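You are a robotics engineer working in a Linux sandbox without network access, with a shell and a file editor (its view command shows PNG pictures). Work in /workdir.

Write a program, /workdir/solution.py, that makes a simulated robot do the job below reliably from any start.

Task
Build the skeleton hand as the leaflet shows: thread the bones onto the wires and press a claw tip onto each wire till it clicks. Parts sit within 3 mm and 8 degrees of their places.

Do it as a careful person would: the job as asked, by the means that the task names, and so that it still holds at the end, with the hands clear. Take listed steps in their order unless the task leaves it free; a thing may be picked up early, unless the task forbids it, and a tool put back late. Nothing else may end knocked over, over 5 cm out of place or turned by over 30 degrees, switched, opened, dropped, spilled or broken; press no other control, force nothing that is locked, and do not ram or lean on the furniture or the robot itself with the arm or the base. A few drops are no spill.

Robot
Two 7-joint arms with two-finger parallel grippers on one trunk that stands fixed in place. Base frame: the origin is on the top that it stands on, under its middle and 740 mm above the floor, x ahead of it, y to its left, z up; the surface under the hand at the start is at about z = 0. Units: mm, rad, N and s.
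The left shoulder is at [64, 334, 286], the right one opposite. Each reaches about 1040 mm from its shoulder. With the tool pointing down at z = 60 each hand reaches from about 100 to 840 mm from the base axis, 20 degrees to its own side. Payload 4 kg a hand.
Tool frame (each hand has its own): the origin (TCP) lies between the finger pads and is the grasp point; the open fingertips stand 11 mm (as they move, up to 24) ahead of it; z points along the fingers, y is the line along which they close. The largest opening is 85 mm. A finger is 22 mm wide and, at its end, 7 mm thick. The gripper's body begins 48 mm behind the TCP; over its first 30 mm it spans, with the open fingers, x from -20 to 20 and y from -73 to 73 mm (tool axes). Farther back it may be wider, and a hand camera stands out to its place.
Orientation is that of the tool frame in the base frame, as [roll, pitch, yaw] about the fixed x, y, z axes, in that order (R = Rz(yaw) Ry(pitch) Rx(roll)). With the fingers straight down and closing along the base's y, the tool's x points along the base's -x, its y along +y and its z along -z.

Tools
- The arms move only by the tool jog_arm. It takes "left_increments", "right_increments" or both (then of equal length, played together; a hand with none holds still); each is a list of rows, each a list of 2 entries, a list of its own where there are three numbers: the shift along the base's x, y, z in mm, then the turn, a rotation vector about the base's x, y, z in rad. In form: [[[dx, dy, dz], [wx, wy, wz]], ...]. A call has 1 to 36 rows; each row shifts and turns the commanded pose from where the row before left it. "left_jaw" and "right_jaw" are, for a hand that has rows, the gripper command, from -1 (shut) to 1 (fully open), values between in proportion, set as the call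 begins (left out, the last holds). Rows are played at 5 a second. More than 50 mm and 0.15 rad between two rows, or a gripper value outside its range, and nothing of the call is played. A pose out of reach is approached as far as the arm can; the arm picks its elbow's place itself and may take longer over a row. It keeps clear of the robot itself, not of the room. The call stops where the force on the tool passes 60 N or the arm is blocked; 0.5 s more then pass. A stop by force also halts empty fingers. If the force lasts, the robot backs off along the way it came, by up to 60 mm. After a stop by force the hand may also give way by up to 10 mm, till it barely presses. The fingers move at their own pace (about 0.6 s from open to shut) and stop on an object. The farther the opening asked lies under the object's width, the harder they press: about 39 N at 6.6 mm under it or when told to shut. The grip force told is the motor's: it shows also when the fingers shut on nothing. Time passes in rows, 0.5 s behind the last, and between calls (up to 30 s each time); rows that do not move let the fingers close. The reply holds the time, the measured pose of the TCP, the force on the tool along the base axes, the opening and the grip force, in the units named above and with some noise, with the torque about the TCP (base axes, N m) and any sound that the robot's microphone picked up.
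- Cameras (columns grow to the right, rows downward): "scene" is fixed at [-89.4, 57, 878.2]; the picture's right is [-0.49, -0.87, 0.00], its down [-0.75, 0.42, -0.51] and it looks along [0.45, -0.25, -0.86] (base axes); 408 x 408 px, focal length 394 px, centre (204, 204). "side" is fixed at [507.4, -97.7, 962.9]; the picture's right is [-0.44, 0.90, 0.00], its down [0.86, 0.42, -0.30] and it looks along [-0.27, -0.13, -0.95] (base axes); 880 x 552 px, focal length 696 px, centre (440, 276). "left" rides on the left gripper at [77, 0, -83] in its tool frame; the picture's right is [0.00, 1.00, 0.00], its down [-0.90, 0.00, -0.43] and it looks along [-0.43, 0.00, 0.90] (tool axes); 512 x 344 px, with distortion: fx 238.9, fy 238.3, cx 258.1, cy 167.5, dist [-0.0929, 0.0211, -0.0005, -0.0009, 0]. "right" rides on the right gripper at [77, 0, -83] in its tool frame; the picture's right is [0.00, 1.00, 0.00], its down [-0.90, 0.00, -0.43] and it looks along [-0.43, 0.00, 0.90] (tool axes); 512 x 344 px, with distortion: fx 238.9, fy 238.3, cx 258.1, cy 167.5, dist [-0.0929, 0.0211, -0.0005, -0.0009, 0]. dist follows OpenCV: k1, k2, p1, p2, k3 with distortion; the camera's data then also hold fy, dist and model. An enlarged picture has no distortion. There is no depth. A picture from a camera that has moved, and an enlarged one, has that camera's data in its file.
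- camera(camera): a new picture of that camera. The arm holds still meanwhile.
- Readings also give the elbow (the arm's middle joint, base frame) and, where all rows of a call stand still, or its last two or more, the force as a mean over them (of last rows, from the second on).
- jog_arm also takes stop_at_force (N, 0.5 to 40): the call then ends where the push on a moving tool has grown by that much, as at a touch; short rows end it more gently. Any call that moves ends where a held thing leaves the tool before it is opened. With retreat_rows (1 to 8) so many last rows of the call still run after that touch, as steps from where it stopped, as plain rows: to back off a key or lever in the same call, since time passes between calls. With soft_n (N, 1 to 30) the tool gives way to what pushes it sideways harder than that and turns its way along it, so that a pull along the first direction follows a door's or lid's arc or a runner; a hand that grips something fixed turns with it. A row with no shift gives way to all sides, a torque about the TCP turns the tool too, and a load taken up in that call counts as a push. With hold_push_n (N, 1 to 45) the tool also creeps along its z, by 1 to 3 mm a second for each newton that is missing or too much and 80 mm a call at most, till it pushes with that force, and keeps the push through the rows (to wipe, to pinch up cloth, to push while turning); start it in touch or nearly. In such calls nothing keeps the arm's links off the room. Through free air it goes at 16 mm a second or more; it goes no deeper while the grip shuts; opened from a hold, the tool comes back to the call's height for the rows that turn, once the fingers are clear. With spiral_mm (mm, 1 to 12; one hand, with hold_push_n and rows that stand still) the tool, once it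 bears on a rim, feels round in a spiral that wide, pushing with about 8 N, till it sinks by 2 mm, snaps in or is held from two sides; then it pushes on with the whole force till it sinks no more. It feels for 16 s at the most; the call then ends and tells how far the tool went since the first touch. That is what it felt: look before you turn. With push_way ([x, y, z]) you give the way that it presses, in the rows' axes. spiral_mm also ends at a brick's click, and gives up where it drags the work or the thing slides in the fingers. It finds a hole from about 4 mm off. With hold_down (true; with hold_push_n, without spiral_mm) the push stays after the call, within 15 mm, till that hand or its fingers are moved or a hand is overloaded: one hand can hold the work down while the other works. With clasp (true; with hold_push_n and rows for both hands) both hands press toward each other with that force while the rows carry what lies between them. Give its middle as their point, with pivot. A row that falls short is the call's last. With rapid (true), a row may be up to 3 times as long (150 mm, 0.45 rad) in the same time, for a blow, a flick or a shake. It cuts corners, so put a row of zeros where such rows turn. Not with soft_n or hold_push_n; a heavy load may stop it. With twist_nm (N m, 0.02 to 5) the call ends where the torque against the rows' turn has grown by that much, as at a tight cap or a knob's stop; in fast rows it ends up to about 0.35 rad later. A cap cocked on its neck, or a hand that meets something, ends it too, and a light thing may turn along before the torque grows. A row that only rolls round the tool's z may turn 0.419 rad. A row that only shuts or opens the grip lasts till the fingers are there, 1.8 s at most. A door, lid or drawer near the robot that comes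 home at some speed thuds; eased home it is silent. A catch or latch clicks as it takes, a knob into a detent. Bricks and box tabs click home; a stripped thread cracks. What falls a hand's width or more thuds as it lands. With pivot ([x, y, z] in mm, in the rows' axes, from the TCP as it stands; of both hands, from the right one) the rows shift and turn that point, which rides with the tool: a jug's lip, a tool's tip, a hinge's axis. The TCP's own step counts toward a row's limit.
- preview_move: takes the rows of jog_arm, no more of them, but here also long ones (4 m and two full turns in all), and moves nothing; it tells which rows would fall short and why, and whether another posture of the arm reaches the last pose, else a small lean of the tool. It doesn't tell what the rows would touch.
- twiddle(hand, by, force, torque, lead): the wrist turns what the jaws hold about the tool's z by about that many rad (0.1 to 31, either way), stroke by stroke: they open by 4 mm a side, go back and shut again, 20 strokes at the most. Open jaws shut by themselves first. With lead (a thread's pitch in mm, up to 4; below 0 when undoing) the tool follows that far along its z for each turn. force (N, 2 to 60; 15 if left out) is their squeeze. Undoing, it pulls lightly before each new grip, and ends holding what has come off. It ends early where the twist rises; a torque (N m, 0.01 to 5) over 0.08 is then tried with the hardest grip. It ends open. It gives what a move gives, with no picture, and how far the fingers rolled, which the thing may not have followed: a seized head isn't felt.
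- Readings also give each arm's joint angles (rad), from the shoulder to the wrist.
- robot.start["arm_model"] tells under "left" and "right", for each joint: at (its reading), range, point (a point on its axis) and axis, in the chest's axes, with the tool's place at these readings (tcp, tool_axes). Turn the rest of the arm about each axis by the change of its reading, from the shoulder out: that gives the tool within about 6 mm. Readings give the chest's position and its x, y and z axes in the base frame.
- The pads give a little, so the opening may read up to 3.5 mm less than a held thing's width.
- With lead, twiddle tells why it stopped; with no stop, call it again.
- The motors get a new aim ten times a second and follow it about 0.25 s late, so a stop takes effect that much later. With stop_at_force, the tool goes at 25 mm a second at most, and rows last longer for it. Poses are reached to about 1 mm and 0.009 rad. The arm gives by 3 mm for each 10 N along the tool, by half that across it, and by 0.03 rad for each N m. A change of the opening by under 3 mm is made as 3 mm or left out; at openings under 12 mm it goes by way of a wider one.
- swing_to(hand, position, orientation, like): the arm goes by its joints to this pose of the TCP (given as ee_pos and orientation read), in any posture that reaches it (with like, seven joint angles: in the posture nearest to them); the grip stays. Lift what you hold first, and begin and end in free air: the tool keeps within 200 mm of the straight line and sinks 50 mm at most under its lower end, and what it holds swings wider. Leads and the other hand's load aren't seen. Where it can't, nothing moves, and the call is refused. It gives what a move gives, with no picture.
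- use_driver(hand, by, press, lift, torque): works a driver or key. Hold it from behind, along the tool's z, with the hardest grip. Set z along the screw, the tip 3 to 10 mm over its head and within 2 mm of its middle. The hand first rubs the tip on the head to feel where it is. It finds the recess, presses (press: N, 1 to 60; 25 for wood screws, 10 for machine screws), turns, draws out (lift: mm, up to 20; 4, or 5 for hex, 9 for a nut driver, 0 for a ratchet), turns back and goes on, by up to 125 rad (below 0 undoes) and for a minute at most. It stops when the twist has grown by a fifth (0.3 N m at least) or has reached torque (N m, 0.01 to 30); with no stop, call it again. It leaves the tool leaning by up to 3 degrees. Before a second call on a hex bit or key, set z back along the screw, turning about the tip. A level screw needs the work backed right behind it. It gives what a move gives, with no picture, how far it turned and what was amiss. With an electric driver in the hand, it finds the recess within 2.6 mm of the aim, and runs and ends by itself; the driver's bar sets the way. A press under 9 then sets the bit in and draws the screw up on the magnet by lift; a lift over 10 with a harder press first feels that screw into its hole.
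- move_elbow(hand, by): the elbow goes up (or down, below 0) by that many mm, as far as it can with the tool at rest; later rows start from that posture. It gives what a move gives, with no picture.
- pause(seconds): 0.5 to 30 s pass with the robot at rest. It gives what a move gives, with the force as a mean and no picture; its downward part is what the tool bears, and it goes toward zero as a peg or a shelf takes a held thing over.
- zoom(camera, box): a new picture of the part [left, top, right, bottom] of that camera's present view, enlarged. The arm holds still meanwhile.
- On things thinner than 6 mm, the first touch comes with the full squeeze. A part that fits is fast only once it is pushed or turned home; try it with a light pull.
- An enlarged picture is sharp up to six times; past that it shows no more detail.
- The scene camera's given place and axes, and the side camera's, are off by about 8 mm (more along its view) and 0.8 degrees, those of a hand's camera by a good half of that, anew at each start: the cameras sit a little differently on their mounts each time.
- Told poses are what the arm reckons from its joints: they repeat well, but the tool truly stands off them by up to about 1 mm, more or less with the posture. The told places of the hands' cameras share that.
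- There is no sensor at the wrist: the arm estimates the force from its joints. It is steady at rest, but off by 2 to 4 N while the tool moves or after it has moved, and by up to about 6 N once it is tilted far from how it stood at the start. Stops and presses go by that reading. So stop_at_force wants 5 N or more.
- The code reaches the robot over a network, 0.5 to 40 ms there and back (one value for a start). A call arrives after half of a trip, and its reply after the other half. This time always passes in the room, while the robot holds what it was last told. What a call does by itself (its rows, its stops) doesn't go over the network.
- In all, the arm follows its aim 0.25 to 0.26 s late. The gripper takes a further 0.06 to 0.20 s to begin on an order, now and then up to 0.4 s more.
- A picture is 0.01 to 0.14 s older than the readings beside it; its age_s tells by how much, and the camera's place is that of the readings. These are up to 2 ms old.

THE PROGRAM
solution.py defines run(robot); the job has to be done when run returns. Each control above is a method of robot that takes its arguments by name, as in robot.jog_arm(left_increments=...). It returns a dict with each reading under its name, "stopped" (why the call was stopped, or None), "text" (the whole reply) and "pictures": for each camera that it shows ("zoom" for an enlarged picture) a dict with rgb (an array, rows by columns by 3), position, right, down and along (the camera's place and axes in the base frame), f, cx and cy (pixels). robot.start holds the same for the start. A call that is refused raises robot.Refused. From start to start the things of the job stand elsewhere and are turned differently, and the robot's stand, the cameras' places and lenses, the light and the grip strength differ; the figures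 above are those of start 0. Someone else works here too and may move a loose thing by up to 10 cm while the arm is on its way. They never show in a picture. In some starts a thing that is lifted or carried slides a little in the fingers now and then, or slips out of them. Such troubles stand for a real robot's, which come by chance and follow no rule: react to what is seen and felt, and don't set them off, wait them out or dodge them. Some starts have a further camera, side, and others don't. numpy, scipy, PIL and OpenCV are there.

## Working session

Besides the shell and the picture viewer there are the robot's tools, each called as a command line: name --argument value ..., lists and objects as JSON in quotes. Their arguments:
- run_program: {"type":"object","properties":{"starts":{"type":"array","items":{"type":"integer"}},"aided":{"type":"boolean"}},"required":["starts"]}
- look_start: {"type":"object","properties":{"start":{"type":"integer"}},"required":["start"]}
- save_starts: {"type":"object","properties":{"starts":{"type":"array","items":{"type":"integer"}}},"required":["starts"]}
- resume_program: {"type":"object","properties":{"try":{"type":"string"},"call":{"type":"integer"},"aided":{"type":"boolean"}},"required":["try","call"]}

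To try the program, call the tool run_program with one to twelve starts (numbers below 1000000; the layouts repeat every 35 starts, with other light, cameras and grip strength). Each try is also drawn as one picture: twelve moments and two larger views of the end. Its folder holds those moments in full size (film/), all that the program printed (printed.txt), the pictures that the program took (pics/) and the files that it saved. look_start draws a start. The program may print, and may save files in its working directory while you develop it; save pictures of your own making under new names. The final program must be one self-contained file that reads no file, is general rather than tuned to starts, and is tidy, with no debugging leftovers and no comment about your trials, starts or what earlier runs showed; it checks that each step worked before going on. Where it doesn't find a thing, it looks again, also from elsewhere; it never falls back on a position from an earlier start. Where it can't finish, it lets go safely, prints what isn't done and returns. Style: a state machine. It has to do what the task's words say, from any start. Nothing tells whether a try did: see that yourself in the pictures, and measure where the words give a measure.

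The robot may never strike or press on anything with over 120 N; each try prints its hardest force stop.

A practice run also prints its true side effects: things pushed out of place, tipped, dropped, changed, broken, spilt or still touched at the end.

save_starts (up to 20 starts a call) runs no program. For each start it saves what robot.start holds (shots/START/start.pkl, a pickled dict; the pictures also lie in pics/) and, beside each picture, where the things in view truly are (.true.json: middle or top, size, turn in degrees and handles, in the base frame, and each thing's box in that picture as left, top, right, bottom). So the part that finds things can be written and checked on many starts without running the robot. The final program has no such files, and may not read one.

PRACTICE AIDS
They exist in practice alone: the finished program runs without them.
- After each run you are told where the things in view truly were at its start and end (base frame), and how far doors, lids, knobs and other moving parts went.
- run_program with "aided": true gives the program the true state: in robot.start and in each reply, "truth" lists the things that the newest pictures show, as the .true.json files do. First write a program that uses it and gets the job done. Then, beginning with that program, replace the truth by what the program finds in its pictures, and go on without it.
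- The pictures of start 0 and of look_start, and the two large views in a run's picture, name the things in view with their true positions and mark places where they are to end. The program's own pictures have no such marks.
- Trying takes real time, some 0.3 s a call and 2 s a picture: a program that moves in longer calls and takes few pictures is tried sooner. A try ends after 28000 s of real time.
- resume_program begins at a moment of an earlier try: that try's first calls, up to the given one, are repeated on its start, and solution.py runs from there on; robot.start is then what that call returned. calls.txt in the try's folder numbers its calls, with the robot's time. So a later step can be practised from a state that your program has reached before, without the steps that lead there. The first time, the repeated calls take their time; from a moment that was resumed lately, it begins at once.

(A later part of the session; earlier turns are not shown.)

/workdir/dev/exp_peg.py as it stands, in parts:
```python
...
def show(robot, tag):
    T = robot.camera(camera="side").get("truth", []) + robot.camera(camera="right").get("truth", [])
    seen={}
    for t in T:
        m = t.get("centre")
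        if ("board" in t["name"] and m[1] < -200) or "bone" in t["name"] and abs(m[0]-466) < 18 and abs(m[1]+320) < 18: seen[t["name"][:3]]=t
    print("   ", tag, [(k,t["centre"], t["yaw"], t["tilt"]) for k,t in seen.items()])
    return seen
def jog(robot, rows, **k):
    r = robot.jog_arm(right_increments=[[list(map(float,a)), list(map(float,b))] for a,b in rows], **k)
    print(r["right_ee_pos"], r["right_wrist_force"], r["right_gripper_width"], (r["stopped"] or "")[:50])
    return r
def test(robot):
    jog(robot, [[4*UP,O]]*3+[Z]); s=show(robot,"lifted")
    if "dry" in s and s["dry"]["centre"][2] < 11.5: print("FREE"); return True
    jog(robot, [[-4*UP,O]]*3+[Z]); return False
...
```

```bash
cd /workdir && ./py - <<'E'
import json
json.dump({'code':'''
def rock(R,ang):
    jog(robot, [[-7/4*UP,O]]*4+[[O,s*ang/6*R[:,0]] for s in np.repeat([1,-1,-1,1],6)]+[[7/4*UP,O]]*4, pivot=[0,0,-27]); show(robot,"rocked %.2f, y %s"%(ang,np.round(R[:2,1],2)))
done=False
for turn in (0,-1.57):
    if turn:
        jog(robot,[Z],right_jaw=-0.15); jog(robot,[[O,turn/12*UP]]*12); r=jog(robot,[Z],right_jaw=-1)
        R=Rotation.from_euler("xyz", r["right_orientation"]).as_matrix()
    for ang in (0.45,0.6):
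        rock(R,ang)
        done=test(robot)
        if done: break
    if done: break
'''}, open('dev/opt.json','w'))
E
```

```text
(no output)
```

resume_program --try "031_start33" --call 303 --aided true

```text
start 33: the program ran to its end; ended at 377 s after 33 calls; force stops 0; side effects: sh pegs right is still touched; sh long index is still touched; picture: runs/043_start33/film.png
truly, at the start (base frame, mm): bony palm middle [401.0, -103.0, 87.0], turned -19.0 degrees; long finger bone middle [264.0, -182.0, 21.0], turned 151.0 degrees; long finger bone middle [466.0, -320.0, 34.0], turned 115.0 degrees; long finger bone middle [492.0, 7.0, 33.0], turned 66.0 degrees; long finger bone middle [349.0, -431.0, 21.0], turned 151.0 degrees; long finger bone middle [298.0, -409.0, 21.0], turned -54.0 degrees; short finger bone middle [232.0, -59.0, 14.0], turned -31.0 degrees; short finger bone middle [318.0, -228.0, 14.0], turned 132.0 degrees; short finger bone middle [382.0, 202.0, 10.0], turned -75.0 degrees; short finger bone middle [233.0, -289.0, 14.0], turned -114.0 degrees; claw tip middle [272.0, 20.0, 7.0], turned 16.0 degrees; claw tip middle [457.0, -284.0, 7.0], turned -81.0 degrees; claw tip middle [464.0, -235.0, 7.0], turned -13.0 degrees; claw tip middle [409.0, -386.0, 19.0], turned 61.0 degrees; claw tip middle [360.0, -283.0, 7.0], turned -69.0 degrees; drying board middle [397.0, -345.0, 10.0], turned -90.0 degrees
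truly, at the end (base frame, mm): bony palm middle [401.0, -103.0, 87.0], turned -19.0 degrees; long finger bone middle [466.0, -125.0, 98.0], turned -171.0 degrees; long finger bone middle [467.0, -317.0, 34.0], turned 128.0 degrees; long finger bone middle [334.0, -80.0, 79.0], turned 94.0 degrees; long finger bone middle [371.0, -92.0, 109.0], turned -136.0 degrees; long finger bone middle [298.0, -409.0, 21.0], turned -54.0 degrees; short finger bone middle [232.0, -59.0, 14.0], turned -31.0 degrees; short finger bone middle [318.0, -228.0, 14.0], turned 132.0 degrees; short finger bone middle [382.0, 202.0, 10.0], turned -75.0 degrees; short finger bone middle [233.0, -289.0, 14.0], turned -114.0 degrees; claw tip middle [272.0, 20.0, 7.0], turned 16.0 degrees; claw tip middle [457.0, -284.0, 7.0], turned -81.0 degrees; claw tip middle [464.0, -235.0, 7.0], turned -12.0 degrees; claw tip middle [468.0, -414.0, 7.0], turned 55.0 degrees; claw tip middle [360.0, -282.0, 7.0], turned -70.0 degrees; drying board middle [410.0, -357.0, 10.0], turned -77.0 degrees
    0 [('lon', [465.0, -318.0, 34.0], 127.0, 1), ('dry', [404.0, -357.0, 10.0], -78.0, 0)]
[467.0, -319.4, 40.9] [-3.2, -4.1, 7.2] 19.2 
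    rocked 0.45, y [0.5  0.87] [('lon', [465.0, -319.0, 34.0], 127.0, 5), ('dry', [403.0, -355.0, 10.0], -82.0, 1)]
[465.6, -317.8, 50.5] [-1.2, -1.2, -0.3] 19.2 
    lifted [('lon', [464.0, -317.0, 44.0], 127.0, 4), ('dry', [404.0, -358.0, 17.0], -78.0, 4)]
[466.2, -317.6, 40.8] [-1.0, 0.2, 6.5] 19.2 
[467.2, -316.9, 41.2] [-2.3, -1.7, 5.6] 18.7 
    rocked 0.60, y [0.5  0.87] [('lon', [465.0, -317.0, 34.0], 128.0, 5), ('dry', [406.0, -357.0, 10.0], -77.0, 0)]
[465.9, -317.6, 51.0] [-1.8, 0.2, 1.1] 18.7 
    lifted [('lon', [464.0, -317.0, 43.0], 128.0, 5), ('dry', [405.0, -358.0, 17.0], -77.0, 4)]
[466.5, -317.2, 41.3] [-1.3, -0.3, 5.5] 18.7 
[466.6, -317.1, 41.5] [-1.3, 0.9, 1.6] 35.9 
[465.9, -318.2, 38.7] [-1.7, -0.2, 0.6] 35.6 
[465.8, -318.0, 39.0] [-1.2, -1.6, 1.7] 19.2 
[465.3, -318.0, 39.2] [-0.6, 0.1, 1.1] 19.2 
    rocked 0.45, y [ 0.87 -0.5 ] [('lon', [465.0, -318.0, 34.0], 128.0, 0), ('dry', [408.0, -358.0, 10.0], -77.0, 0)]
[465.8, -317.0, 50.7] [-1.2, 0.0, 0.1] 19.2 
    lifted [('lon', [466.0, -317.0, 45.0], 128.0, 0), ('dry', [409.0, -357.0, 17.0], -77.0, 4)]
[465.8, -317.2, 39.4] [-1.7, -0.7, 2.3] 19.2 
[466.1, -318.3, 41.4] [-2.9, -2.1, 4.8] 18.5 
    rocked 0.60, y [ 0.87 -0.5 ] [('lon', [467.0, -317.0, 34.0], 127.0, 0), ('dry', [410.0, -357.0, 10.0], -77.0, 0)]
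[466.1, -317.9, 51.1] [-2.3, 0.4, 0.6] 18.7 
    lifted [('lon', [467.0, -317.0, 44.0], 128.0, 0), ('dry', [411.0, -358.0, 16.0], -77.0, 3)]
[465.9, -317.8, 41.8] [-2.2, 0.4, 6.6] 18.7
```

```bash
cd /workdir && ls && wc -l src/* && cat build.sh && cat dev/t_log.py && cat dev/opt.json
```

```text
build.sh
c0.npy
dev
log.txt
lv
mont.py
pics
py
runs
shots
solution.py
src
start0
summ.py
t.py
v
   190 src/a_geometry.py
    78 src/b_room.py
   185 src/c_driver.py
   189 src/d_pictures.py
   205 src/e_shapes.py
   349 src/f_scene.py
   341 src/g_plans.py
   548 src/h_job.py
  2085 total
#!/bin/bash
# usage: build.sh [tail.py]  -> solution.py
cd /workdir; cat src/[a-z]_*.py $1 > solution.py


# ---- dev logging
import pickle as _pk, time as _tm, traceback as _tb, os as _os, io as _io, zlib as _zl, json as _js, sys as _sys
_F = open('log.txt', 'w'); _P = lambda *a: print(*a, file=_F, flush=True); _B = []; _N = [0]
_OPT = _js.load(open('/workdir/dev/opt.json')); _S = int(_os.getcwd().split('start')[-1].split('_')[0])
np.set_printoptions(suppress=True, precision=2, linewidth=200)
class _Pk(_pk.Pickler):
    def persistent_id(s, o):
        if isinstance(o, type) and globals().get(o.__name__) is o and o.__module__ == Builder.__module__ or any(o is c for c in (Grip, Mounting)): return 'g:' + o.__name__
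        if isinstance(o, Kind): return 'k:%d' % KINDS.index(o)
        if o is _B[0].robot: return 'r:'
class _Un(_pk.Unpickler):
    def persistent_load(s, i): return globals()[i[2:]] if i[0] == 'g' else KINDS[int(i[2:])] if i[0] == 'k' else s.robot
def _snap(self, name):
    st, km = self.driver.state, self.bench.known_mountings; self.driver.state = {k: v for k, v in st.items() if k != 'pictures'}; self.bench.known_mountings = {}
    b = _io.BytesIO(); _Pk(b).dump((name, _N[0], self.__dict__)); self.driver.state, self.bench.known_mountings = st, km
    _os.makedirs('snap', exist_ok=True); open(f'snap/{_N[0]:04d}_{name}.pkl', 'wb').write(_zl.compress(b.getvalue(), 1))
def _unsnap(f, robot):
    u = _Un(_io.BytesIO(_zl.decompress(open(f, 'rb').read()))); u.robot = robot; name, n, d = u.load(); b = Builder.__new__(Builder); b.__dict__.update(d); return b, name, n
def _wrap(name):
    f = getattr(Builder, name)
    def g(self):
        t = _tm.process_time(); _P(f'[{_N[0]}] t={self.driver.state["time"]:.0f} {name.upper()} {self.hand}', (self.steps_left[0][0].name, int(self.wire)) if self.steps_left else '')
        if name in ('choose', 'pick', 'carry', 'search', 'recover', 'check', 'survey'): _snap(self, name)
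        try: r = f(self)
        except Trouble as e: _P('   TROUBLE', e, self.pose[0], self.driver.joints(self.hand)); raise
        except Exception: _P(_tb.format_exc()); raise
        if name in ('choose', 'inspect') and r is not None and r.__name__ in ('inspect', 'pick'):
            G = self.grip; _P('   grip', G.hand, G.purpose, 'part', self.part.place, self.part.axis, 'tcp', G.tcp, 'tilt %.0f' % np.degrees(np.arcsin(G.tool[2, 0])), 'y', G.tool[:2, 1], G.opening, G.stroke, 'fail %.1f' % self.part.failures, 'cpu %.1f' % (_tm.process_time() - t))
        if name in ('survey', 'search') and self.bench.palm:
            b = self.bench; _P('   palm', b.palm.place, round(b.palm.yaw, 3), np.array(b.walls), ' '.join('%s(%.0f %.0f %.0f|%.2f)' % (p.kind.name[0], *p.place, p.axis[2]) for p in b.parts), 'cpu %.1f' % (_tm.process_time() - t))
        return r
    g.__name__ = name; setattr(Builder, name, g)
for _n in 'rise survey search choose inspect pick take_up draw_off work_loose nudge carry set_down aim back_off thread push_on check press recover finish'.split(): _wrap(_n)
_note = Driver.note
def _n2(self, reply):
    _N[0] += 1; h = _B[0].hand; ex = [l for l in reply['text'].split('\n') if l.startswith('heard')]; B = _B[0]
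    if reply['stopped'] or ex or reply[h + '_ee_pos'][2] < 45 or B.at_wire and _tb.extract_stack()[-5].name != 'travel':
        self.state = reply
        _P('     move', _N[0], reply[h + '_ee_pos'], 'F', reply[h + '_wrist_force'], 'w', reply[h + '_gripper_width'], 'depth %.1f' % B.depth_on_wire() if B.at_wire and B.held else 'corner %.1f' % (B.pose[0][2] - lowest_corner(B.pose[1])), (reply['stopped'] or '')[:70], ex or '')
    return _note(self, reply)
Driver.note = _n2
_zoom = Builder.zoom
def _z2(self, box): _N[0] += 1; v = _zoom(self, box); v.n = _N[0]; return v
Builder.zoom = _z2
_fit = Body.fit
def _f2(self, views, play, *a, **k):
    p, A = self.place.copy(), self.axes.copy(); r = _fit(self, views, play, *a, **k); who = [f.name for f in _tb.extract_stack()[-3:-1]]; who = who[::-1] if who[1] == 'refind' else who
    if 0 < len(views) <= 2 and hasattr(views[0], 'n') and not any(w.startswith('find') or w[0] == '<' for w in who):
        F = k.get('frame', np.eye(3))
        _P('     fit', who[1], [v.n for v in views], 'd', (self.place - p) @ F, 'r', turn_between(A, self.axes) @ F * 57.3, 'like', [None if x is None else round(x, 2) for x in (self.likeness(v) for v in views)])
        for v in views:
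            im = cv2.convertScaleAbs(v.rgb[:, :, ::-1], alpha=min(3, 220 / np.percentile(v.rgb, 99)))
            for u in self.outline(v, np.zeros(v.size[::-1], np.uint8))[1]: cv2.circle(im, tuple((u * 8).astype(int)), 6, (0, 0, 255), -1, cv2.LINE_AA, 3)
            _os.makedirs('f', exist_ok=True); cv2.imwrite(f'f/{v.n:04d}_{who[1]}.jpg', im)
    return r
Body.fit = _f2
_bf = board_follows
def board_follows(a, b, foot):
    r = _bf(a, b, foot); points = foot + lattice(*[np.arange(-60, 61, 1.0)] * 2, [0.0])
    red = [view.colours(points + shift, 0 * view.free)[:, 1].reshape(121, 121) for view, shift in ((a, 0), (b, 0), (b, b.tcp - a.tcp))]
    ch = np.array([cv2.GaussianBlur(later - red[0], (0, 0), 1.5) for later in red[1:]]); ok = np.isfinite(ch).all(0)
    _P('     board_follows', r, 'n', ok.sum(), 'stay/follow', np.square(ch[:, ok]).sum(1))
    _os.makedirs('f', exist_ok=True); cv2.imwrite(f'f/{b.n:04d}_board.jpg', np.hstack([np.nan_to_num(x) * 700 + 30 for x in red] + [np.nan_to_num(x) * 700 + 128 for x in ch]).clip(0, 255).astype(np.uint8))
    return r
_fills = fills
def fills(*a): r = _fills(*a); _P('     fills %.2f' % r); return r
if _OPT.get('claws'):
    STEPS[:] = [s for s in STEPS if s[0] is CLAW]
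    def palm_shape(stacks, _ps=palm_shape):
        shape = _ps([()] * 5)
        for w, s in enumerate(stacks):
            if s: shape += CLAW.shape.shifted((WIRE_PLACES[w], 0, WIRE_TIPS[w] - CLAW_DEPTH + CLAW.foot))
        return shape
    Palm.seat = lambda self, w: self.tip(w) + (CLAW.length * len(self.stacks[w]) - CLAW_DEPTH) * UP
exec(_OPT.get('code', ''))
def run(robot):
    if 'arm_model' in robot.start and not _OPT.get('resume'):
        B = Builder(robot); _B.append(B); f = f'/workdir/cache/{_S}.pkl'
        if _OPT.get('cached') and _os.path.exists(f):
            O = _unsnap(f, robot)[0]; B.eyes, B.bench = O.eyes, O.bench; B.bench.arms = B.driver.arms; rise = B.rise
            B.rise = lambda: (B.__dict__.pop('rise'), rise(), B.take_turn('left'), B.park(), B.choose)[-1]
    else:
        B, name, _N[0] = _unsnap(_OPT['resume'], robot); _B.append(B); B.driver.state = robot.start
        B.rise = lambda: (B.__dict__.pop('rise'), getattr(B, name))[-1]
    B.run(); _P('END', B.driver.state['time'], 'troubles', B.troubles, 'surveys', B.surveys, 'searches', B.searches, 'left', len(B.steps_left))
{"code": "\ndef rock(R,ang):\n    jog(robot, [[-7/4*UP,O]]*4+[[O,s*ang/6*R[:,0]] for s in np.repeat([1,-1,-1,1],6)]+[[7/4*UP,O]]*4, pivot=[0,0,-27]); show(robot,\"rocked %.2f, y %s\"%(ang,np.round(R[:2,1],2)))\ndone=False\nfor turn in (0,-1.57):\n    if turn:\n        jog(robot,[Z],right_jaw=-0.15); jog(robot,[[O,turn/12*UP]]*12); r=jog(robot,[Z],right_jaw=-1)\n        R=Rotation.from_euler(\"xyz\", r[\"right_orientation\"]).as_matrix()\n    for ang in (0.45,0.6):\n        rock(R,ang)\n        done=test(robot)\n        if done: break\n    if done: break\n"}
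```

```bash
cd /workdir && cat src/h_job.py
```

```text
# ------------------------------------------------------------------ the job

SURVEY_POSES = ((350, -260, 350, 1.9, 0.2), (300, -80, 370, 1.9, 0.5), (330, -80, 350, 3.1, -0.05),
                (410, -200, 360, 3.1, 0.35), (360, -240, 350, -2.0, 0.1), (330, -40, 360, -1.2, 0.3),
                (340, -150, 380, -0.3, 0.0), (380, -230, 370, -0.9, 0.45))
STEPS = [(kind, wire) for kind in KINDS for wire in np.argsort(KNUCKLE_TOPS).tolist() if kind in LEAFLET_STACKS[wire]]
GRIPPER_THROAT = 48.0
SEARCH_RADIUS = 135.0
TOUCH, HELD_PUSH, HARDEST_PUSH = 7.0, 20.0, 47.0
PRESS_STEP, OUTWARD_GIVE = 4.0, 2.0
PEG_LIFT, ROCKING = 12.0, 0.28
MOST_TROUBLES, MOST_SURVEYS, MOST_SEARCHES, MOST_FAILURES, MOST_PRESSES = 40, 12, 40, 10, 6


class Builder:
    """The state machine. Each state is a method that gives the next state, or None at the end."""

    def __init__(self, robot):
        self.robot, self.driver = robot, Driver(robot)
        self.eyes = {hand: Eye(robot.start["pictures"][hand]) for hand in HANDS}
        self.bench = Bench(self.driver.arms)
        self.stacks = [()] * len(FINGERS)
        self.hand = HANDS[0]
        self.loads = dict.fromkeys(HANDS)
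        self.part = self.grip = self.mounting = self.lost_at = None
        self.at_wire = False
        self.troubles = self.surveys = self.searches = self.fruitless = self.misses = self.presses = 0

    def run(self):
        state = self.rise
        while state:
            try:
                state = state()
            except (Trouble, self.robot.Refused) as trouble:
                print(f"{state.__name__}: {trouble}")
                self.troubles += 1
                if self.troubles <= MOST_TROUBLES:
                    state = self.recover
                else:
                    state = None if state == self.finish else self.finish
        self.report()

    # -------------------------------------------------------------- helpers

    @property
    def steps_left(self):
        return [(kind, wire) for kind, wire in STEPS if kind not in self.stacks[wire]]

    @property
    def kind(self):
        return self.steps_left[0][0]

    @property
    def wire(self):
        return self.steps_left[0][1]

    @property
    def pose(self):
        return self.driver.pose(self.hand)

    @property
    def held(self):
        """The part in the working hand, reckoned from its tool."""
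        return self.loads[self.hand]

    def room(self, heights=None):
        heights = self.bench.heights() if heights is None else heights
        return self.bench.room(self.hand, heights, self.driver.joints(HANDS[self.hand == HANDS[0]]))

    def travel(self, tcp, tool, opening=None, heights=None):
        load = self.held and self.held.skin()[::7]
        self.driver.travel(self.room(heights), tcp, tool, None if self.held else opening, load)

    def park(self):
        arm = self.driver.arms[self.hand]
        if not self.driver.is_at(self.hand, *(x[0] for x in arm.forward(PARKED * arm.signs)[:2]), 25):
            self.driver.go(self.room(), PARKED * arm.signs, load=self.held and self.held.skin()[::7])

    def take_turn(self, hand):
        """Makes one hand the working one, with the other parked."""
        self.hand = HANDS[hand == HANDS[0]]
        self.park()
        self.hand = hand

    def zoom(self, box):
        picture = self.robot.zoom(camera=self.hand, box=box)["pictures"]["zoom"]
        return View(self.eyes[self.hand], picture, *self.pose, self.driver.opening(self.hand))

    def look(self, point, width):
        return self.zoom(self.eyes[self.hand].box(*self.pose, point, width))

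    def look_round(self, target, aside, above, width, count=2, opening=CLEAR_OPENING, posture=None, but=None):
        views, posture = [], self.driver.joints(self.hand) if posture is None else posture
        for tcp, tool in self.bench.viewpoints(self.hand, target, aside, above, count, opening, posture, but):
            self.travel(tcp, tool, opening)
            views.append(self.look(target, width))
        return views

    def holds(self, kind):
        opening = self.driver.opening(self.hand)
        if self.grip.purpose in ("span", "shift"):
            return opening > 3
        return abs(opening - 2 * kind.radius + 0.7) < 2.3

    def refit_held(self, view, play):
        """Finds the held part anew in a view."""
        part = self.held.carried(view.tcp, view.tool)
        part.fit([view], np.array(play), (3, 2, 1.2, 0.8, 0.8), frame=view.tool)
        self.loads[self.hand] = part.seen_from(view.tcp, view.tool)

    def release(self):
        self.loads[self.hand] = None
        self.driver.jaws(self.hand, max(CLEAR_OPENING, self.driver.opening(self.hand) + 12))

    def place_for_held(self, purposes):
        """The pose in which to set the held part down, for the first purpose that has one; or None."""
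        poses = (self.bench.setting_down(self.hand, self.part, self.held, purpose, self.wire) for purpose in purposes)
        return next(filter(None, poses), None)

    def lower(self, tcp, tool):
        """Goes down to a pose, exactly and with care; tells whether nothing was in the way."""
        if not self.driver.line(self.hand, tcp + 4 * UP, tool, step=5, stop_at_force=TOUCH):
            self.driver.settle(self.hand, tcp + 4 * UP, tool)
            self.driver.line(self.hand, tcp, tool, step=2.5, stop_at_force=TOUCH)
        return self.pose[0][2] < tcp[2] + 2.5

    # -------------------------------------------------------------- looking the bench over

    def rise(self):
        for hand in HANDS:
            x, y, z = self.driver.pose(hand)[0]
            self.driver.line(hand, np.array([min(x, 420), y, max(z, 360)]))
        return self.survey

    def survey_views(self):
        """Pictures from several poses of the working hand; other poses after each fruitless survey."""
        side, groups = 1 if self.hand == "right" else -1, []
        shift = 90 * heading(2.4 * self.fruitless - 4) * bool(self.fruitless)
        width, height = self.eyes[self.hand].size.tolist()
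        for x, y, z, yaw, tilt in SURVEY_POSES:
            tcp = np.array([x, side * y + 30 * (1 - side), z]) + shift * (0.5, side, 0)
            tool = tool_axes(side * yaw + 0.5 * self.fruitless, tilt)
            if self.room().ease(tcp, tool, 20)[0] > 0:
                self.travel(tcp, tool, 20)
                groups.append([self.zoom([left, top, left + width // 2, top + height // 2])
                               for top in (0, height // 2) for left in (0, width // 2)])
        return groups

    def finger_views(self):
        views = []
        for opening in (60, 20):
            self.driver.jaws(self.hand, opening)
            views.append(self.look(self.pose[0], 68))
        return views

    def take_stock(self, found, kept=()):
        """Enters newly found parts, with the failures of those that were known at their places."""
        for part in found:
            part.failures = max([old.failures for old in self.bench.parts if np.linalg.norm(old.place - part.place) < 45
                                 and old.kind is part.kind and old not in kept] + [0])
        self.bench.parts = list(kept) + found

    def survey(self):
        """Looks over the whole bench with both hands."""
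        bench, groups, clouds, worker = self.bench, [], [], self.hand
        self.surveys += 1
        if self.surveys > MOST_SURVEYS or self.fruitless > 4:
            return self.finish
        for hand in sorted(HANDS, key=lambda hand: (hand == worker) == bool(self.loads[worker])):
            self.take_turn(hand)
            views = self.survey_views()
            groups += views
            if bench.leaflets is None:
                clouds.append(calibrate(self.eyes[hand], views, self.finger_views()))
        if clouds:
            bench.leaflets = find_leaflets(groups, np.vstack(clouds))
            bench.walls = find_walls(groups, bench.leaflets)
        views = [view for group in groups for view in group]
        votes = Votes(views, *bench.bounds, bench.leaflets)
        palm = find_palm(votes, views, self.stacks)
        if palm is None:
            self.fruitless += 1
            return self.survey
        parts = find_parts(votes, views, palm, [])
        bench.boards, bench.clutter = find_clutter(groups, parts + [palm], bench.leaflets)
        bench.palm = palm
        self.take_stock(parts)
        for part in parts:
            part.adopt(bench.rested(part))
        return self.check if self.at_wire else self.choose

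    def search(self):
        """Looks over the surroundings of a place where a part has gone missing."""
        bench, middle, self.lost_at = self.bench, self.lost_at * LEVEL, None
        self.searches += 1
        if self.searches > MOST_SEARCHES:
            return self.finish
        views = self.look_round(middle, 110, 335, 2.4 * SEARCH_RADIUS, 4, 20, but=bench.palm)
        low, high = (np.clip(middle[:2] + side * (SEARCH_RADIUS + 25), *bench.bounds) for side in (-1, 1))
        votes = Votes(views, low, high, bench.leaflets)
        kept = [part for part in bench.parts if np.linalg.norm(part.place - middle) > SEARCH_RADIUS - 20]
        self.take_stock([bench.rested(part) for part in find_parts(votes, views, bench.palm, kept)], kept)
        wanted = collections.Counter(kind for kind, _ in self.steps_left)
        return self.survey if wanted - collections.Counter(part.kind for part in bench.parts) else self.choose

    # -------------------------------------------------------------- taking a part

    def options(self):
        """The ways to take a part for the next step, best first; with other hands and purposes after failures."""
        bench = self.bench

        def handiness(hand):
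            best = max((mounting.merit for mounting in bench.mountings(hand, self.wire)), default=-9)
            return best + 0.15 * (hand == self.hand)

        def order(option):
            clutter, purpose, part, rank = option
            is_due = purpose == "nudge" and part.fumbles > 1 and not part.stands
            return not clutter, part.failures // 3, not is_due, rank * (part.failures >= 4)

        hands = sorted(HANDS, key=handiness, reverse=True)
        parts = [part for part in bench.parts if part.kind is self.kind and part.failures < MOST_FAILURES]
        parts.sort(key=lambda part: (int(part.failures), -part.failures, np.linalg.norm(part.place - bench.palm.place)))
        options = itertools.product((True, False), PURPOSES, parts, (0, 1))
        for clutter, purpose, part, rank in sorted(options, key=order):
            yield hands[(rank + int(part.failures) // 2) % 2], part, purpose, clutter

    def choose(self):
        """Picks the part, the hand and the grip for the next step."""
        if self.held:
            return self.carry
        if not self.steps_left:
            return self.finish
        for hand, part, purpose, clutter in self.options():
            grip = self.bench.grip(hand, part, purpose, self.wire, clutter=clutter)
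            if grip:
                self.part, self.grip, self.lost_at = part, grip, part.place
                self.take_turn(hand)
                return self.inspect
        self.fruitless += 1
        self.bench.shunned = {hand: [] for hand in HANDS}
        return self.survey

    def inspect(self):
        """Looks at the chosen part from near by, and settles the grip."""
        part, bench = self.part, self.bench
        posture = self.driver.arms[self.hand].posture(self.grip.tcp, self.grip.tool)
        views = self.look_round(part.place, 55, 215, 85, 2, self.grip.opening, posture, part)
        others = bench.near(part.place, part)
        part.refind(views, np.array([6, 6, 3, 0.2, 0.2, 0.2]), 7 * heading(circle(5)), others)
        rested = bench.rested(part).fit(views, np.array([3, 3, 0, 0, 0, 0.2]), (3, 2, 1.2, 0.8), others)
        if agreement(rested, views, others) > agreement(part, views, others) - 0.07:
            part.adopt(rested)
        if agreement(part, views, others, 40) < 0.7 - 0.04 * part.failures:
            part.failures += 0.5
            return self.search
        for clutter in (True, False):
            grip = bench.grip(self.hand, part, self.grip.purpose, self.wire, posture, clutter)
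            if grip:
                self.grip = grip
                return self.pick
        part.failures += 0.5
        return self.choose

    def pick(self):
        """Takes the chosen part, after a last look at it."""
        part, (hand, tcp, tool, opening, purpose, _), driver = self.part, self.grip, self.driver
        self.travel(tcp + HOVER * UP, tool, opening, self.bench.heights(clutter=False))
        others, before = self.bench.near(part.place, part), part.place
        view = self.look(part.place, 75)
        part.fit([view], np.array([1.3, 1.3, 0.5, 0.02, 0.02, 0.02]), (2.5, 1.5, 1, 0.8), others)
        likeness, shift = part.likeness(view, others), part.place - before
        if likeness is None or likeness > 0.55 - 0.05 * part.failures and np.linalg.norm(shift) < 4:
            driver.line(hand, tcp + shift + HOVER * UP, tool)
            if self.lower(tcp + shift, tool):
                if purpose == "nudge":
                    return self.nudge
                driver.jaws(hand, 0)
                if self.holds(part.kind):
                    self.loads[hand], self.misses = part.gripped(*self.pose), 0
                    self.bench.parts.remove(part)
                    return self.draw_off if self.bench.is_on_peg(part) else self.take_up
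                driver.jaws(hand, opening)
            driver.line(hand, tcp + shift + HOVER * UP, step=25)
            part.fumbles += 1
        part.failures += 1
        return self.choose

    def take_up(self):
        self.driver.line(self.hand, self.pose[0] * LEVEL + (self.grip.tcp[2] + HOVER) * UP, step=25)
        return self.carry

    def draw_off(self):
        """Draws the held part off its peg, and looks whether the board stays where it is."""
        foot = self.part.place * LEVEL + BOARD_TOP * UP
        before = self.look(foot, 130)
        self.driver.lift(self.hand, PEG_LIFT, step=4)
        return self.work_loose if board_follows(before, self.look(foot, 130), foot) else self.take_up

    def work_loose(self):
        """Sets the board back, rocks the part that sticks on its peg under a light push, and lets go of it."""
        self.driver.line(self.hand, self.pose[0] * LEVEL + self.grip.tcp[2] * UP, step=4)
        tcp, tool = self.pose
        rock = ROCKING * np.cross(tool[:, 1], UP) / 6
        rows = 4 * [[-UP, 0 * UP]] + [[0 * UP, way * rock] for way in np.repeat([1, -1, -1, 1], 6)] + 4 * [[UP, 0 * UP]]
        self.driver.play(self.hand, rows, pivot=(self.part.place * LEVEL + BOARD_TOP * UP - tcp).tolist())
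        self.part.failures += 1
        self.bench.parts.append(self.part)
        self.release()
        self.driver.lift(self.hand, HOVER, step=25)
        return self.survey

    def nudge(self):
        """Pushes the chosen part out of its tight place."""
        start = self.pose[0]
        self.driver.line(self.hand, start + self.grip.stroke, step=4, stop_at_force=2 * TOUCH)
        self.part.place = self.lost_at = self.part.place + self.pose[0] - start
        self.part.failures += 1
        self.driver.lift(self.hand, HOVER, step=25)
        return self.search

    def carry(self):
        """Decides where the held part goes, and by another way over the wire after each miss."""
        tilt = righting_tilt(self.held.axes[:, 2])
        mountings = [m for m in self.bench.mountings(self.hand, self.wire) if abs(m.tilt - tilt) < 0.18]
        if not mountings or self.misses > 4 or self.grip.purpose == "span":
            return self.set_down
        self.mounting = mountings[min(2 * max(self.misses - 1, 0), len(mountings) - 1)]
        return self.aim

    def set_down(self):
        """Stands the held part on a free place, or lays it there handily."""
        for again in (False, True):
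            pose = self.place_for_held(SETTINGS_DOWN[self.grip.purpose])
            if pose is None:
                raise Trouble("there is no free place for the part")
            if not self.driver.is_at(self.hand, pose[0] + HOVER * UP, pose[1], 8):
                self.travel(pose[0] + HOVER * UP, pose[1])
            if not again:
                self.refit_held(self.look(self.held.carried(*self.pose).place, 60), (1.5, 0.4, 1.5, 0.02, 0.08, 0.02))
        if not self.lower(pose[0] - 0.3 * UP, pose[1]) and self.pose[0][2] > pose[0][2] + 6 and not self.misses:
            self.misses += 1
            self.driver.lift(self.hand, HOVER, step=25)
            return self.survey
        part = self.bench.rested(self.held.carried(*self.pose))
        part.failures = self.part.failures + 0.3
        self.bench.parts.append(part)
        self.release()
        self.driver.lift(self.hand, HOVER, step=25)
        return self.choose

    # -------------------------------------------------------------- putting a part on its wire

    def refit_palm(self, views):
        """Finds the palm anew in some views; tells whether it is there."""
        palm = Palm(self.bench.palm.place, self.bench.palm.yaw, self.stacks)
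        palm.fit(views, np.array([6, 6, 1.5, 0.003, 0.003, 0.06]), (7, 4, 2, 1.2, 0.8, 0.8))
        scores = [score for score in (palm.likeness(view) for view in views) if score is not None]
        if min(scores, default=0) < 0.55:
            return False
        self.bench.palm = palm
        return True

    def look_ahead(self):
        """A view of the held part and of what lies ahead of it."""
        tcp, tool = self.pose
        return self.look(tcp + tool @ (0, 0, 32), 100)

    def over_wire(self, height):
        """The pose that holds the part upright on the wire's line, its foot so high over the wire's tip."""
        lean = np.cross(self.mounting.tool @ self.held.axes[:, 2], UP)
        tool = turn(lean * ramp(np.linalg.norm(lean), 0.02, 0.05)) @ self.mounting.tool
        foot = self.held.place - self.held.kind.foot * self.held.axes[:, 2]
        return self.bench.palm.tip(self.wire) + height * UP - tool @ foot, tool

    def over_palm(self):
        return self.over_wire(self.bench.clear_height() + 14 - self.bench.palm.tip(self.wire)[2])

    def palm_stays(self, view):
        palm = Palm(self.bench.palm.place, self.bench.palm.yaw, self.stacks)
        before = palm.tip(self.wire)
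        self.held.carried(view.tcp, view.tool).paint(view, view.free, (IVORY, DARK), 0)
        palm.fit([view], np.array([4, 4, 0.01, 0, 0, 0.04]), (4, 2, 1.2))
        return np.linalg.norm(palm.tip(self.wire) - before) < 2.5 and (palm.likeness(view) or 1) > 0.45

    def aim(self):
        """Finds the wire and the held part in the same pictures, and lines them up."""
        driver, views, (tcp, tool) = self.driver, [], self.over_palm()
        places = [tcp + side * tool[:, 1] for side in self.mounting.sides]
        places.sort(key=lambda place: np.linalg.norm(place - self.pose[0]))
        self.travel(places[0], tool)
        for place in places:
            if views:
                driver.line(self.hand, place, tool)
            views.append(self.look_ahead())
            self.refit_held(views[-1], (2, 0.4, 1.5, 0.015, 0.04, 0.015))
        for view in views:
            self.held.carried(view.tcp, view.tool).paint(view, view.free, (IVORY, DARK), 0)
        if not self.refit_palm(views):
            self.misses += 1
            return self.survey
        if abs(righting_tilt(self.held.axes[:, 2]) - self.mounting.tilt) > 0.22:
            return self.carry
        driver.line(self.hand, *self.over_palm())
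        driver.line(self.hand, *self.over_wire(7), step=5, stop_at_force=TOUCH)
        view, before = self.look_ahead(), self.held.place
        self.refit_held(view, (1, 0.3, 1, 0.005, 0.02, 0.005))
        if np.linalg.norm(self.held.place - before) > 1.2 or not self.palm_stays(view):
            return self.back_off
        self.held.place = (self.held.place + before) / 2
        driver.settle(self.hand, *self.over_wire(5))
        self.at_wire, self.presses, driver.heard = True, 0, ""
        return self.push_on if self.kind is CLAW else self.thread

    def back_off(self):
        """Draws the held part up from the wire, for another try."""
        self.misses += 1
        self.driver.lift(self.hand, self.over_palm()[0][2] - self.pose[0][2], step=15)
        self.at_wire = False
        return self.carry

    def depth_on_wire(self):
        return self.bench.palm.tip(self.wire)[2] - self.held.carried(*self.pose).bottom()

    def ease_off(self):
        if self.driver.push(self.hand) > 5:
            self.driver.lift(self.hand, 0.3 * self.driver.push(self.hand))

    def leave_wire(self):
        top = max(self.bench.palm.tip(self.wire)[2] + 30, self.bench.palm.seat(self.wire)[2] + self.kind.length + 15)
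        self.release()
        self.driver.lift(self.hand, top + PAD_FRONT - self.pose[0][2], step=25)
        return self.check

    def thread(self):
        """Lowers the held bone over the wire, and lets go of it once it is well on."""
        driver, palm = self.driver, self.bench.palm
        bare_wire = palm.tip(self.wire)[2] - palm.seat(self.wire)[2]
        deepest = min(bare_wire - 1.5, GRIPPER_THROAT - 5 + self.held.place[2] + self.kind.foot)
        tcp, tool = self.over_wire(0)
        depths = np.linspace(LEAST_DEPTH, deepest, 8)
        clear = self.room(self.bench.heights_round(self.wire)).ease(tcp - depths[:, None] * UP, tool, CLEAR_OPENING) > 0
        depth = depths[clear].max(initial=LEAST_DEPTH)
        if not driver.line(self.hand, *self.over_wire(-7), step=2, stop_at_force=TOUCH):
            driver.line(self.hand, *self.over_wire(-depth), step=5, stop_at_force=TOUCH + 3)
        self.ease_off()
        return self.leave_wire() if self.depth_on_wire() > 10 and self.palm_stays(self.look_ahead()) else self.back_off

    def push_on(self):
        """Sets the held claw tip on the wire and pushes it down."""
        driver = self.driver
        driver.line(self.hand, *self.over_wire(-CLAW_DEPTH - 2), step=1.3, stop_at_force=TOUCH)
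        if self.depth_on_wire() < 1.5:
            return self.back_off
        tcp, tool = self.over_wire(-CLAW_DEPTH - 11)
        inward = unit((driver.arms[self.hand].shoulder - tcp) * LEVEL)
        driver.line(self.hand, tcp + OUTWARD_GIVE * inward, tool, step=1.6, stop_at_force=HELD_PUSH)
        self.ease_off()
        return self.leave_wire()

    def press(self):
        """Sets the shut fingertips on the claw's point, guides it over the wire and presses till it clicks."""
        driver, tool, point = self.driver, self.mounting.tool, self.part.world(CLAW.head * UP)
        self.presses += 1
        had_clicked, touch = driver.has_heard_click(), point - fingertip(0) * tool[:, 2]
        self.travel(touch + 30 * UP, tool, 0, heights_of(self.part, self.bench.heights()))
        driver.line(self.hand, touch + 9 * UP, tool)
        driver.settle(self.hand, touch + 9 * UP, tool)
        if driver.line(self.hand, touch - 14 * UP, tool, step=1.3, stop_at_force=TOUCH):
            goal = self.pose[0] + self.bench.palm.tip(self.wire) - point
            driver.lift(self.hand, -PRESS_STEP)
            for _ in range(14):
                tcp, axes = self.pose
                shift = 0.7 * (goal - tcp) * LEVEL - PRESS_STEP * UP
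                driver.play(self.hand, [[shift / 2, turn_between(axes, tool) / 4]] * 2)
                push = driver.push(self.hand)
                if driver.has_heard_click() and (not had_clicked or push > 22) or push > HARDEST_PUSH:
                    break
        driver.lift(self.hand, 0.6 * driver.push(self.hand) + 35, step=8)
        return self.check

    def check(self):
        """Looks from the side whether the part is on its wire."""
        kind, wire, bench, stacks = self.kind, self.wire, self.bench, self.stacks
        bare = bench.palm
        bench.palm = bare.bearing(wire, kind)
        try:
            views = self.look_round(bare.seat(wire), 135, 165, 120, but=bench.palm)
        finally:
            bench.palm = bare
        self.stacks = bare.bearing(wire, kind).stacks
        found = self.refit_palm(views)
        part = Part(kind, bench.palm.seat(wire) - kind.head * UP, UP)
        bare = Palm(bench.palm.place, bench.palm.yaw, stacks)
        is_on = found and max(fills(part, bare, view) for view in views) > 0.55
        seat = part.place[2]
        proud = part.fit(views, np.array([1, 1, 5, 0.05, 0.05, 0]), (7, 4, 2, 1.2, 0.8), [bare]).place[2] - seat
        signs_of_home = [self.driver.has_heard_click(), proud < 1.8 and part.axis[2] > np.cos(0.07), self.presses > 1]
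        if is_on and (kind is not CLAW or np.count_nonzero(signs_of_home) > 1):
            self.at_wire, self.fruitless = False, 0
            return self.choose
        self.stacks, bench.palm, self.part = stacks, bare, part
        if is_on:
            return self.press if self.presses < MOST_PRESSES else self.finish
        self.at_wire, self.lost_at = not found, bare.seat(wire)
        return self.search if found else self.survey

    # -------------------------------------------------------------- trouble, and the end

    def recover(self):
        """Gets the hand clear, and finds out how things stand."""
        if self.held and not self.holds(self.held.kind):
            self.loads[self.hand], self.lost_at = None, self.pose[0]
        if self.pose[0][2] < 250:
            if not self.held and self.driver.opening(self.hand) < CLEAR_OPENING:
                self.driver.jaws(self.hand, CLEAR_OPENING)
            self.driver.lift(self.hand, min(250 - self.pose[0][2], 130), step=25)
        if self.held:
            self.at_wire, self.misses = False, self.misses + 1
            return self.carry
        if self.at_wire:
            return self.check
        if self.part:
            self.part.failures += 1
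        return self.survey if self.lost_at is None else self.search

    def finish(self):
        """Lets go of what is held, and takes both hands clear."""
        pose = self.held and self.place_for_held(["leave"])
        if pose:
            self.travel(pose[0] + HOVER * UP, pose[1])
            self.lower(*pose)
            self.release()
            self.driver.lift(self.hand, HOVER, step=25)
        self.take_turn(self.hand)
        self.park()

    def report(self):
        for kind, wire in self.steps_left:
            print(f"Not done: the {kind.name} of the {FINGERS[wire]}.")
        if not self.steps_left:
            print("The hand is built.")


def run(robot):
    Builder(robot).run()
```

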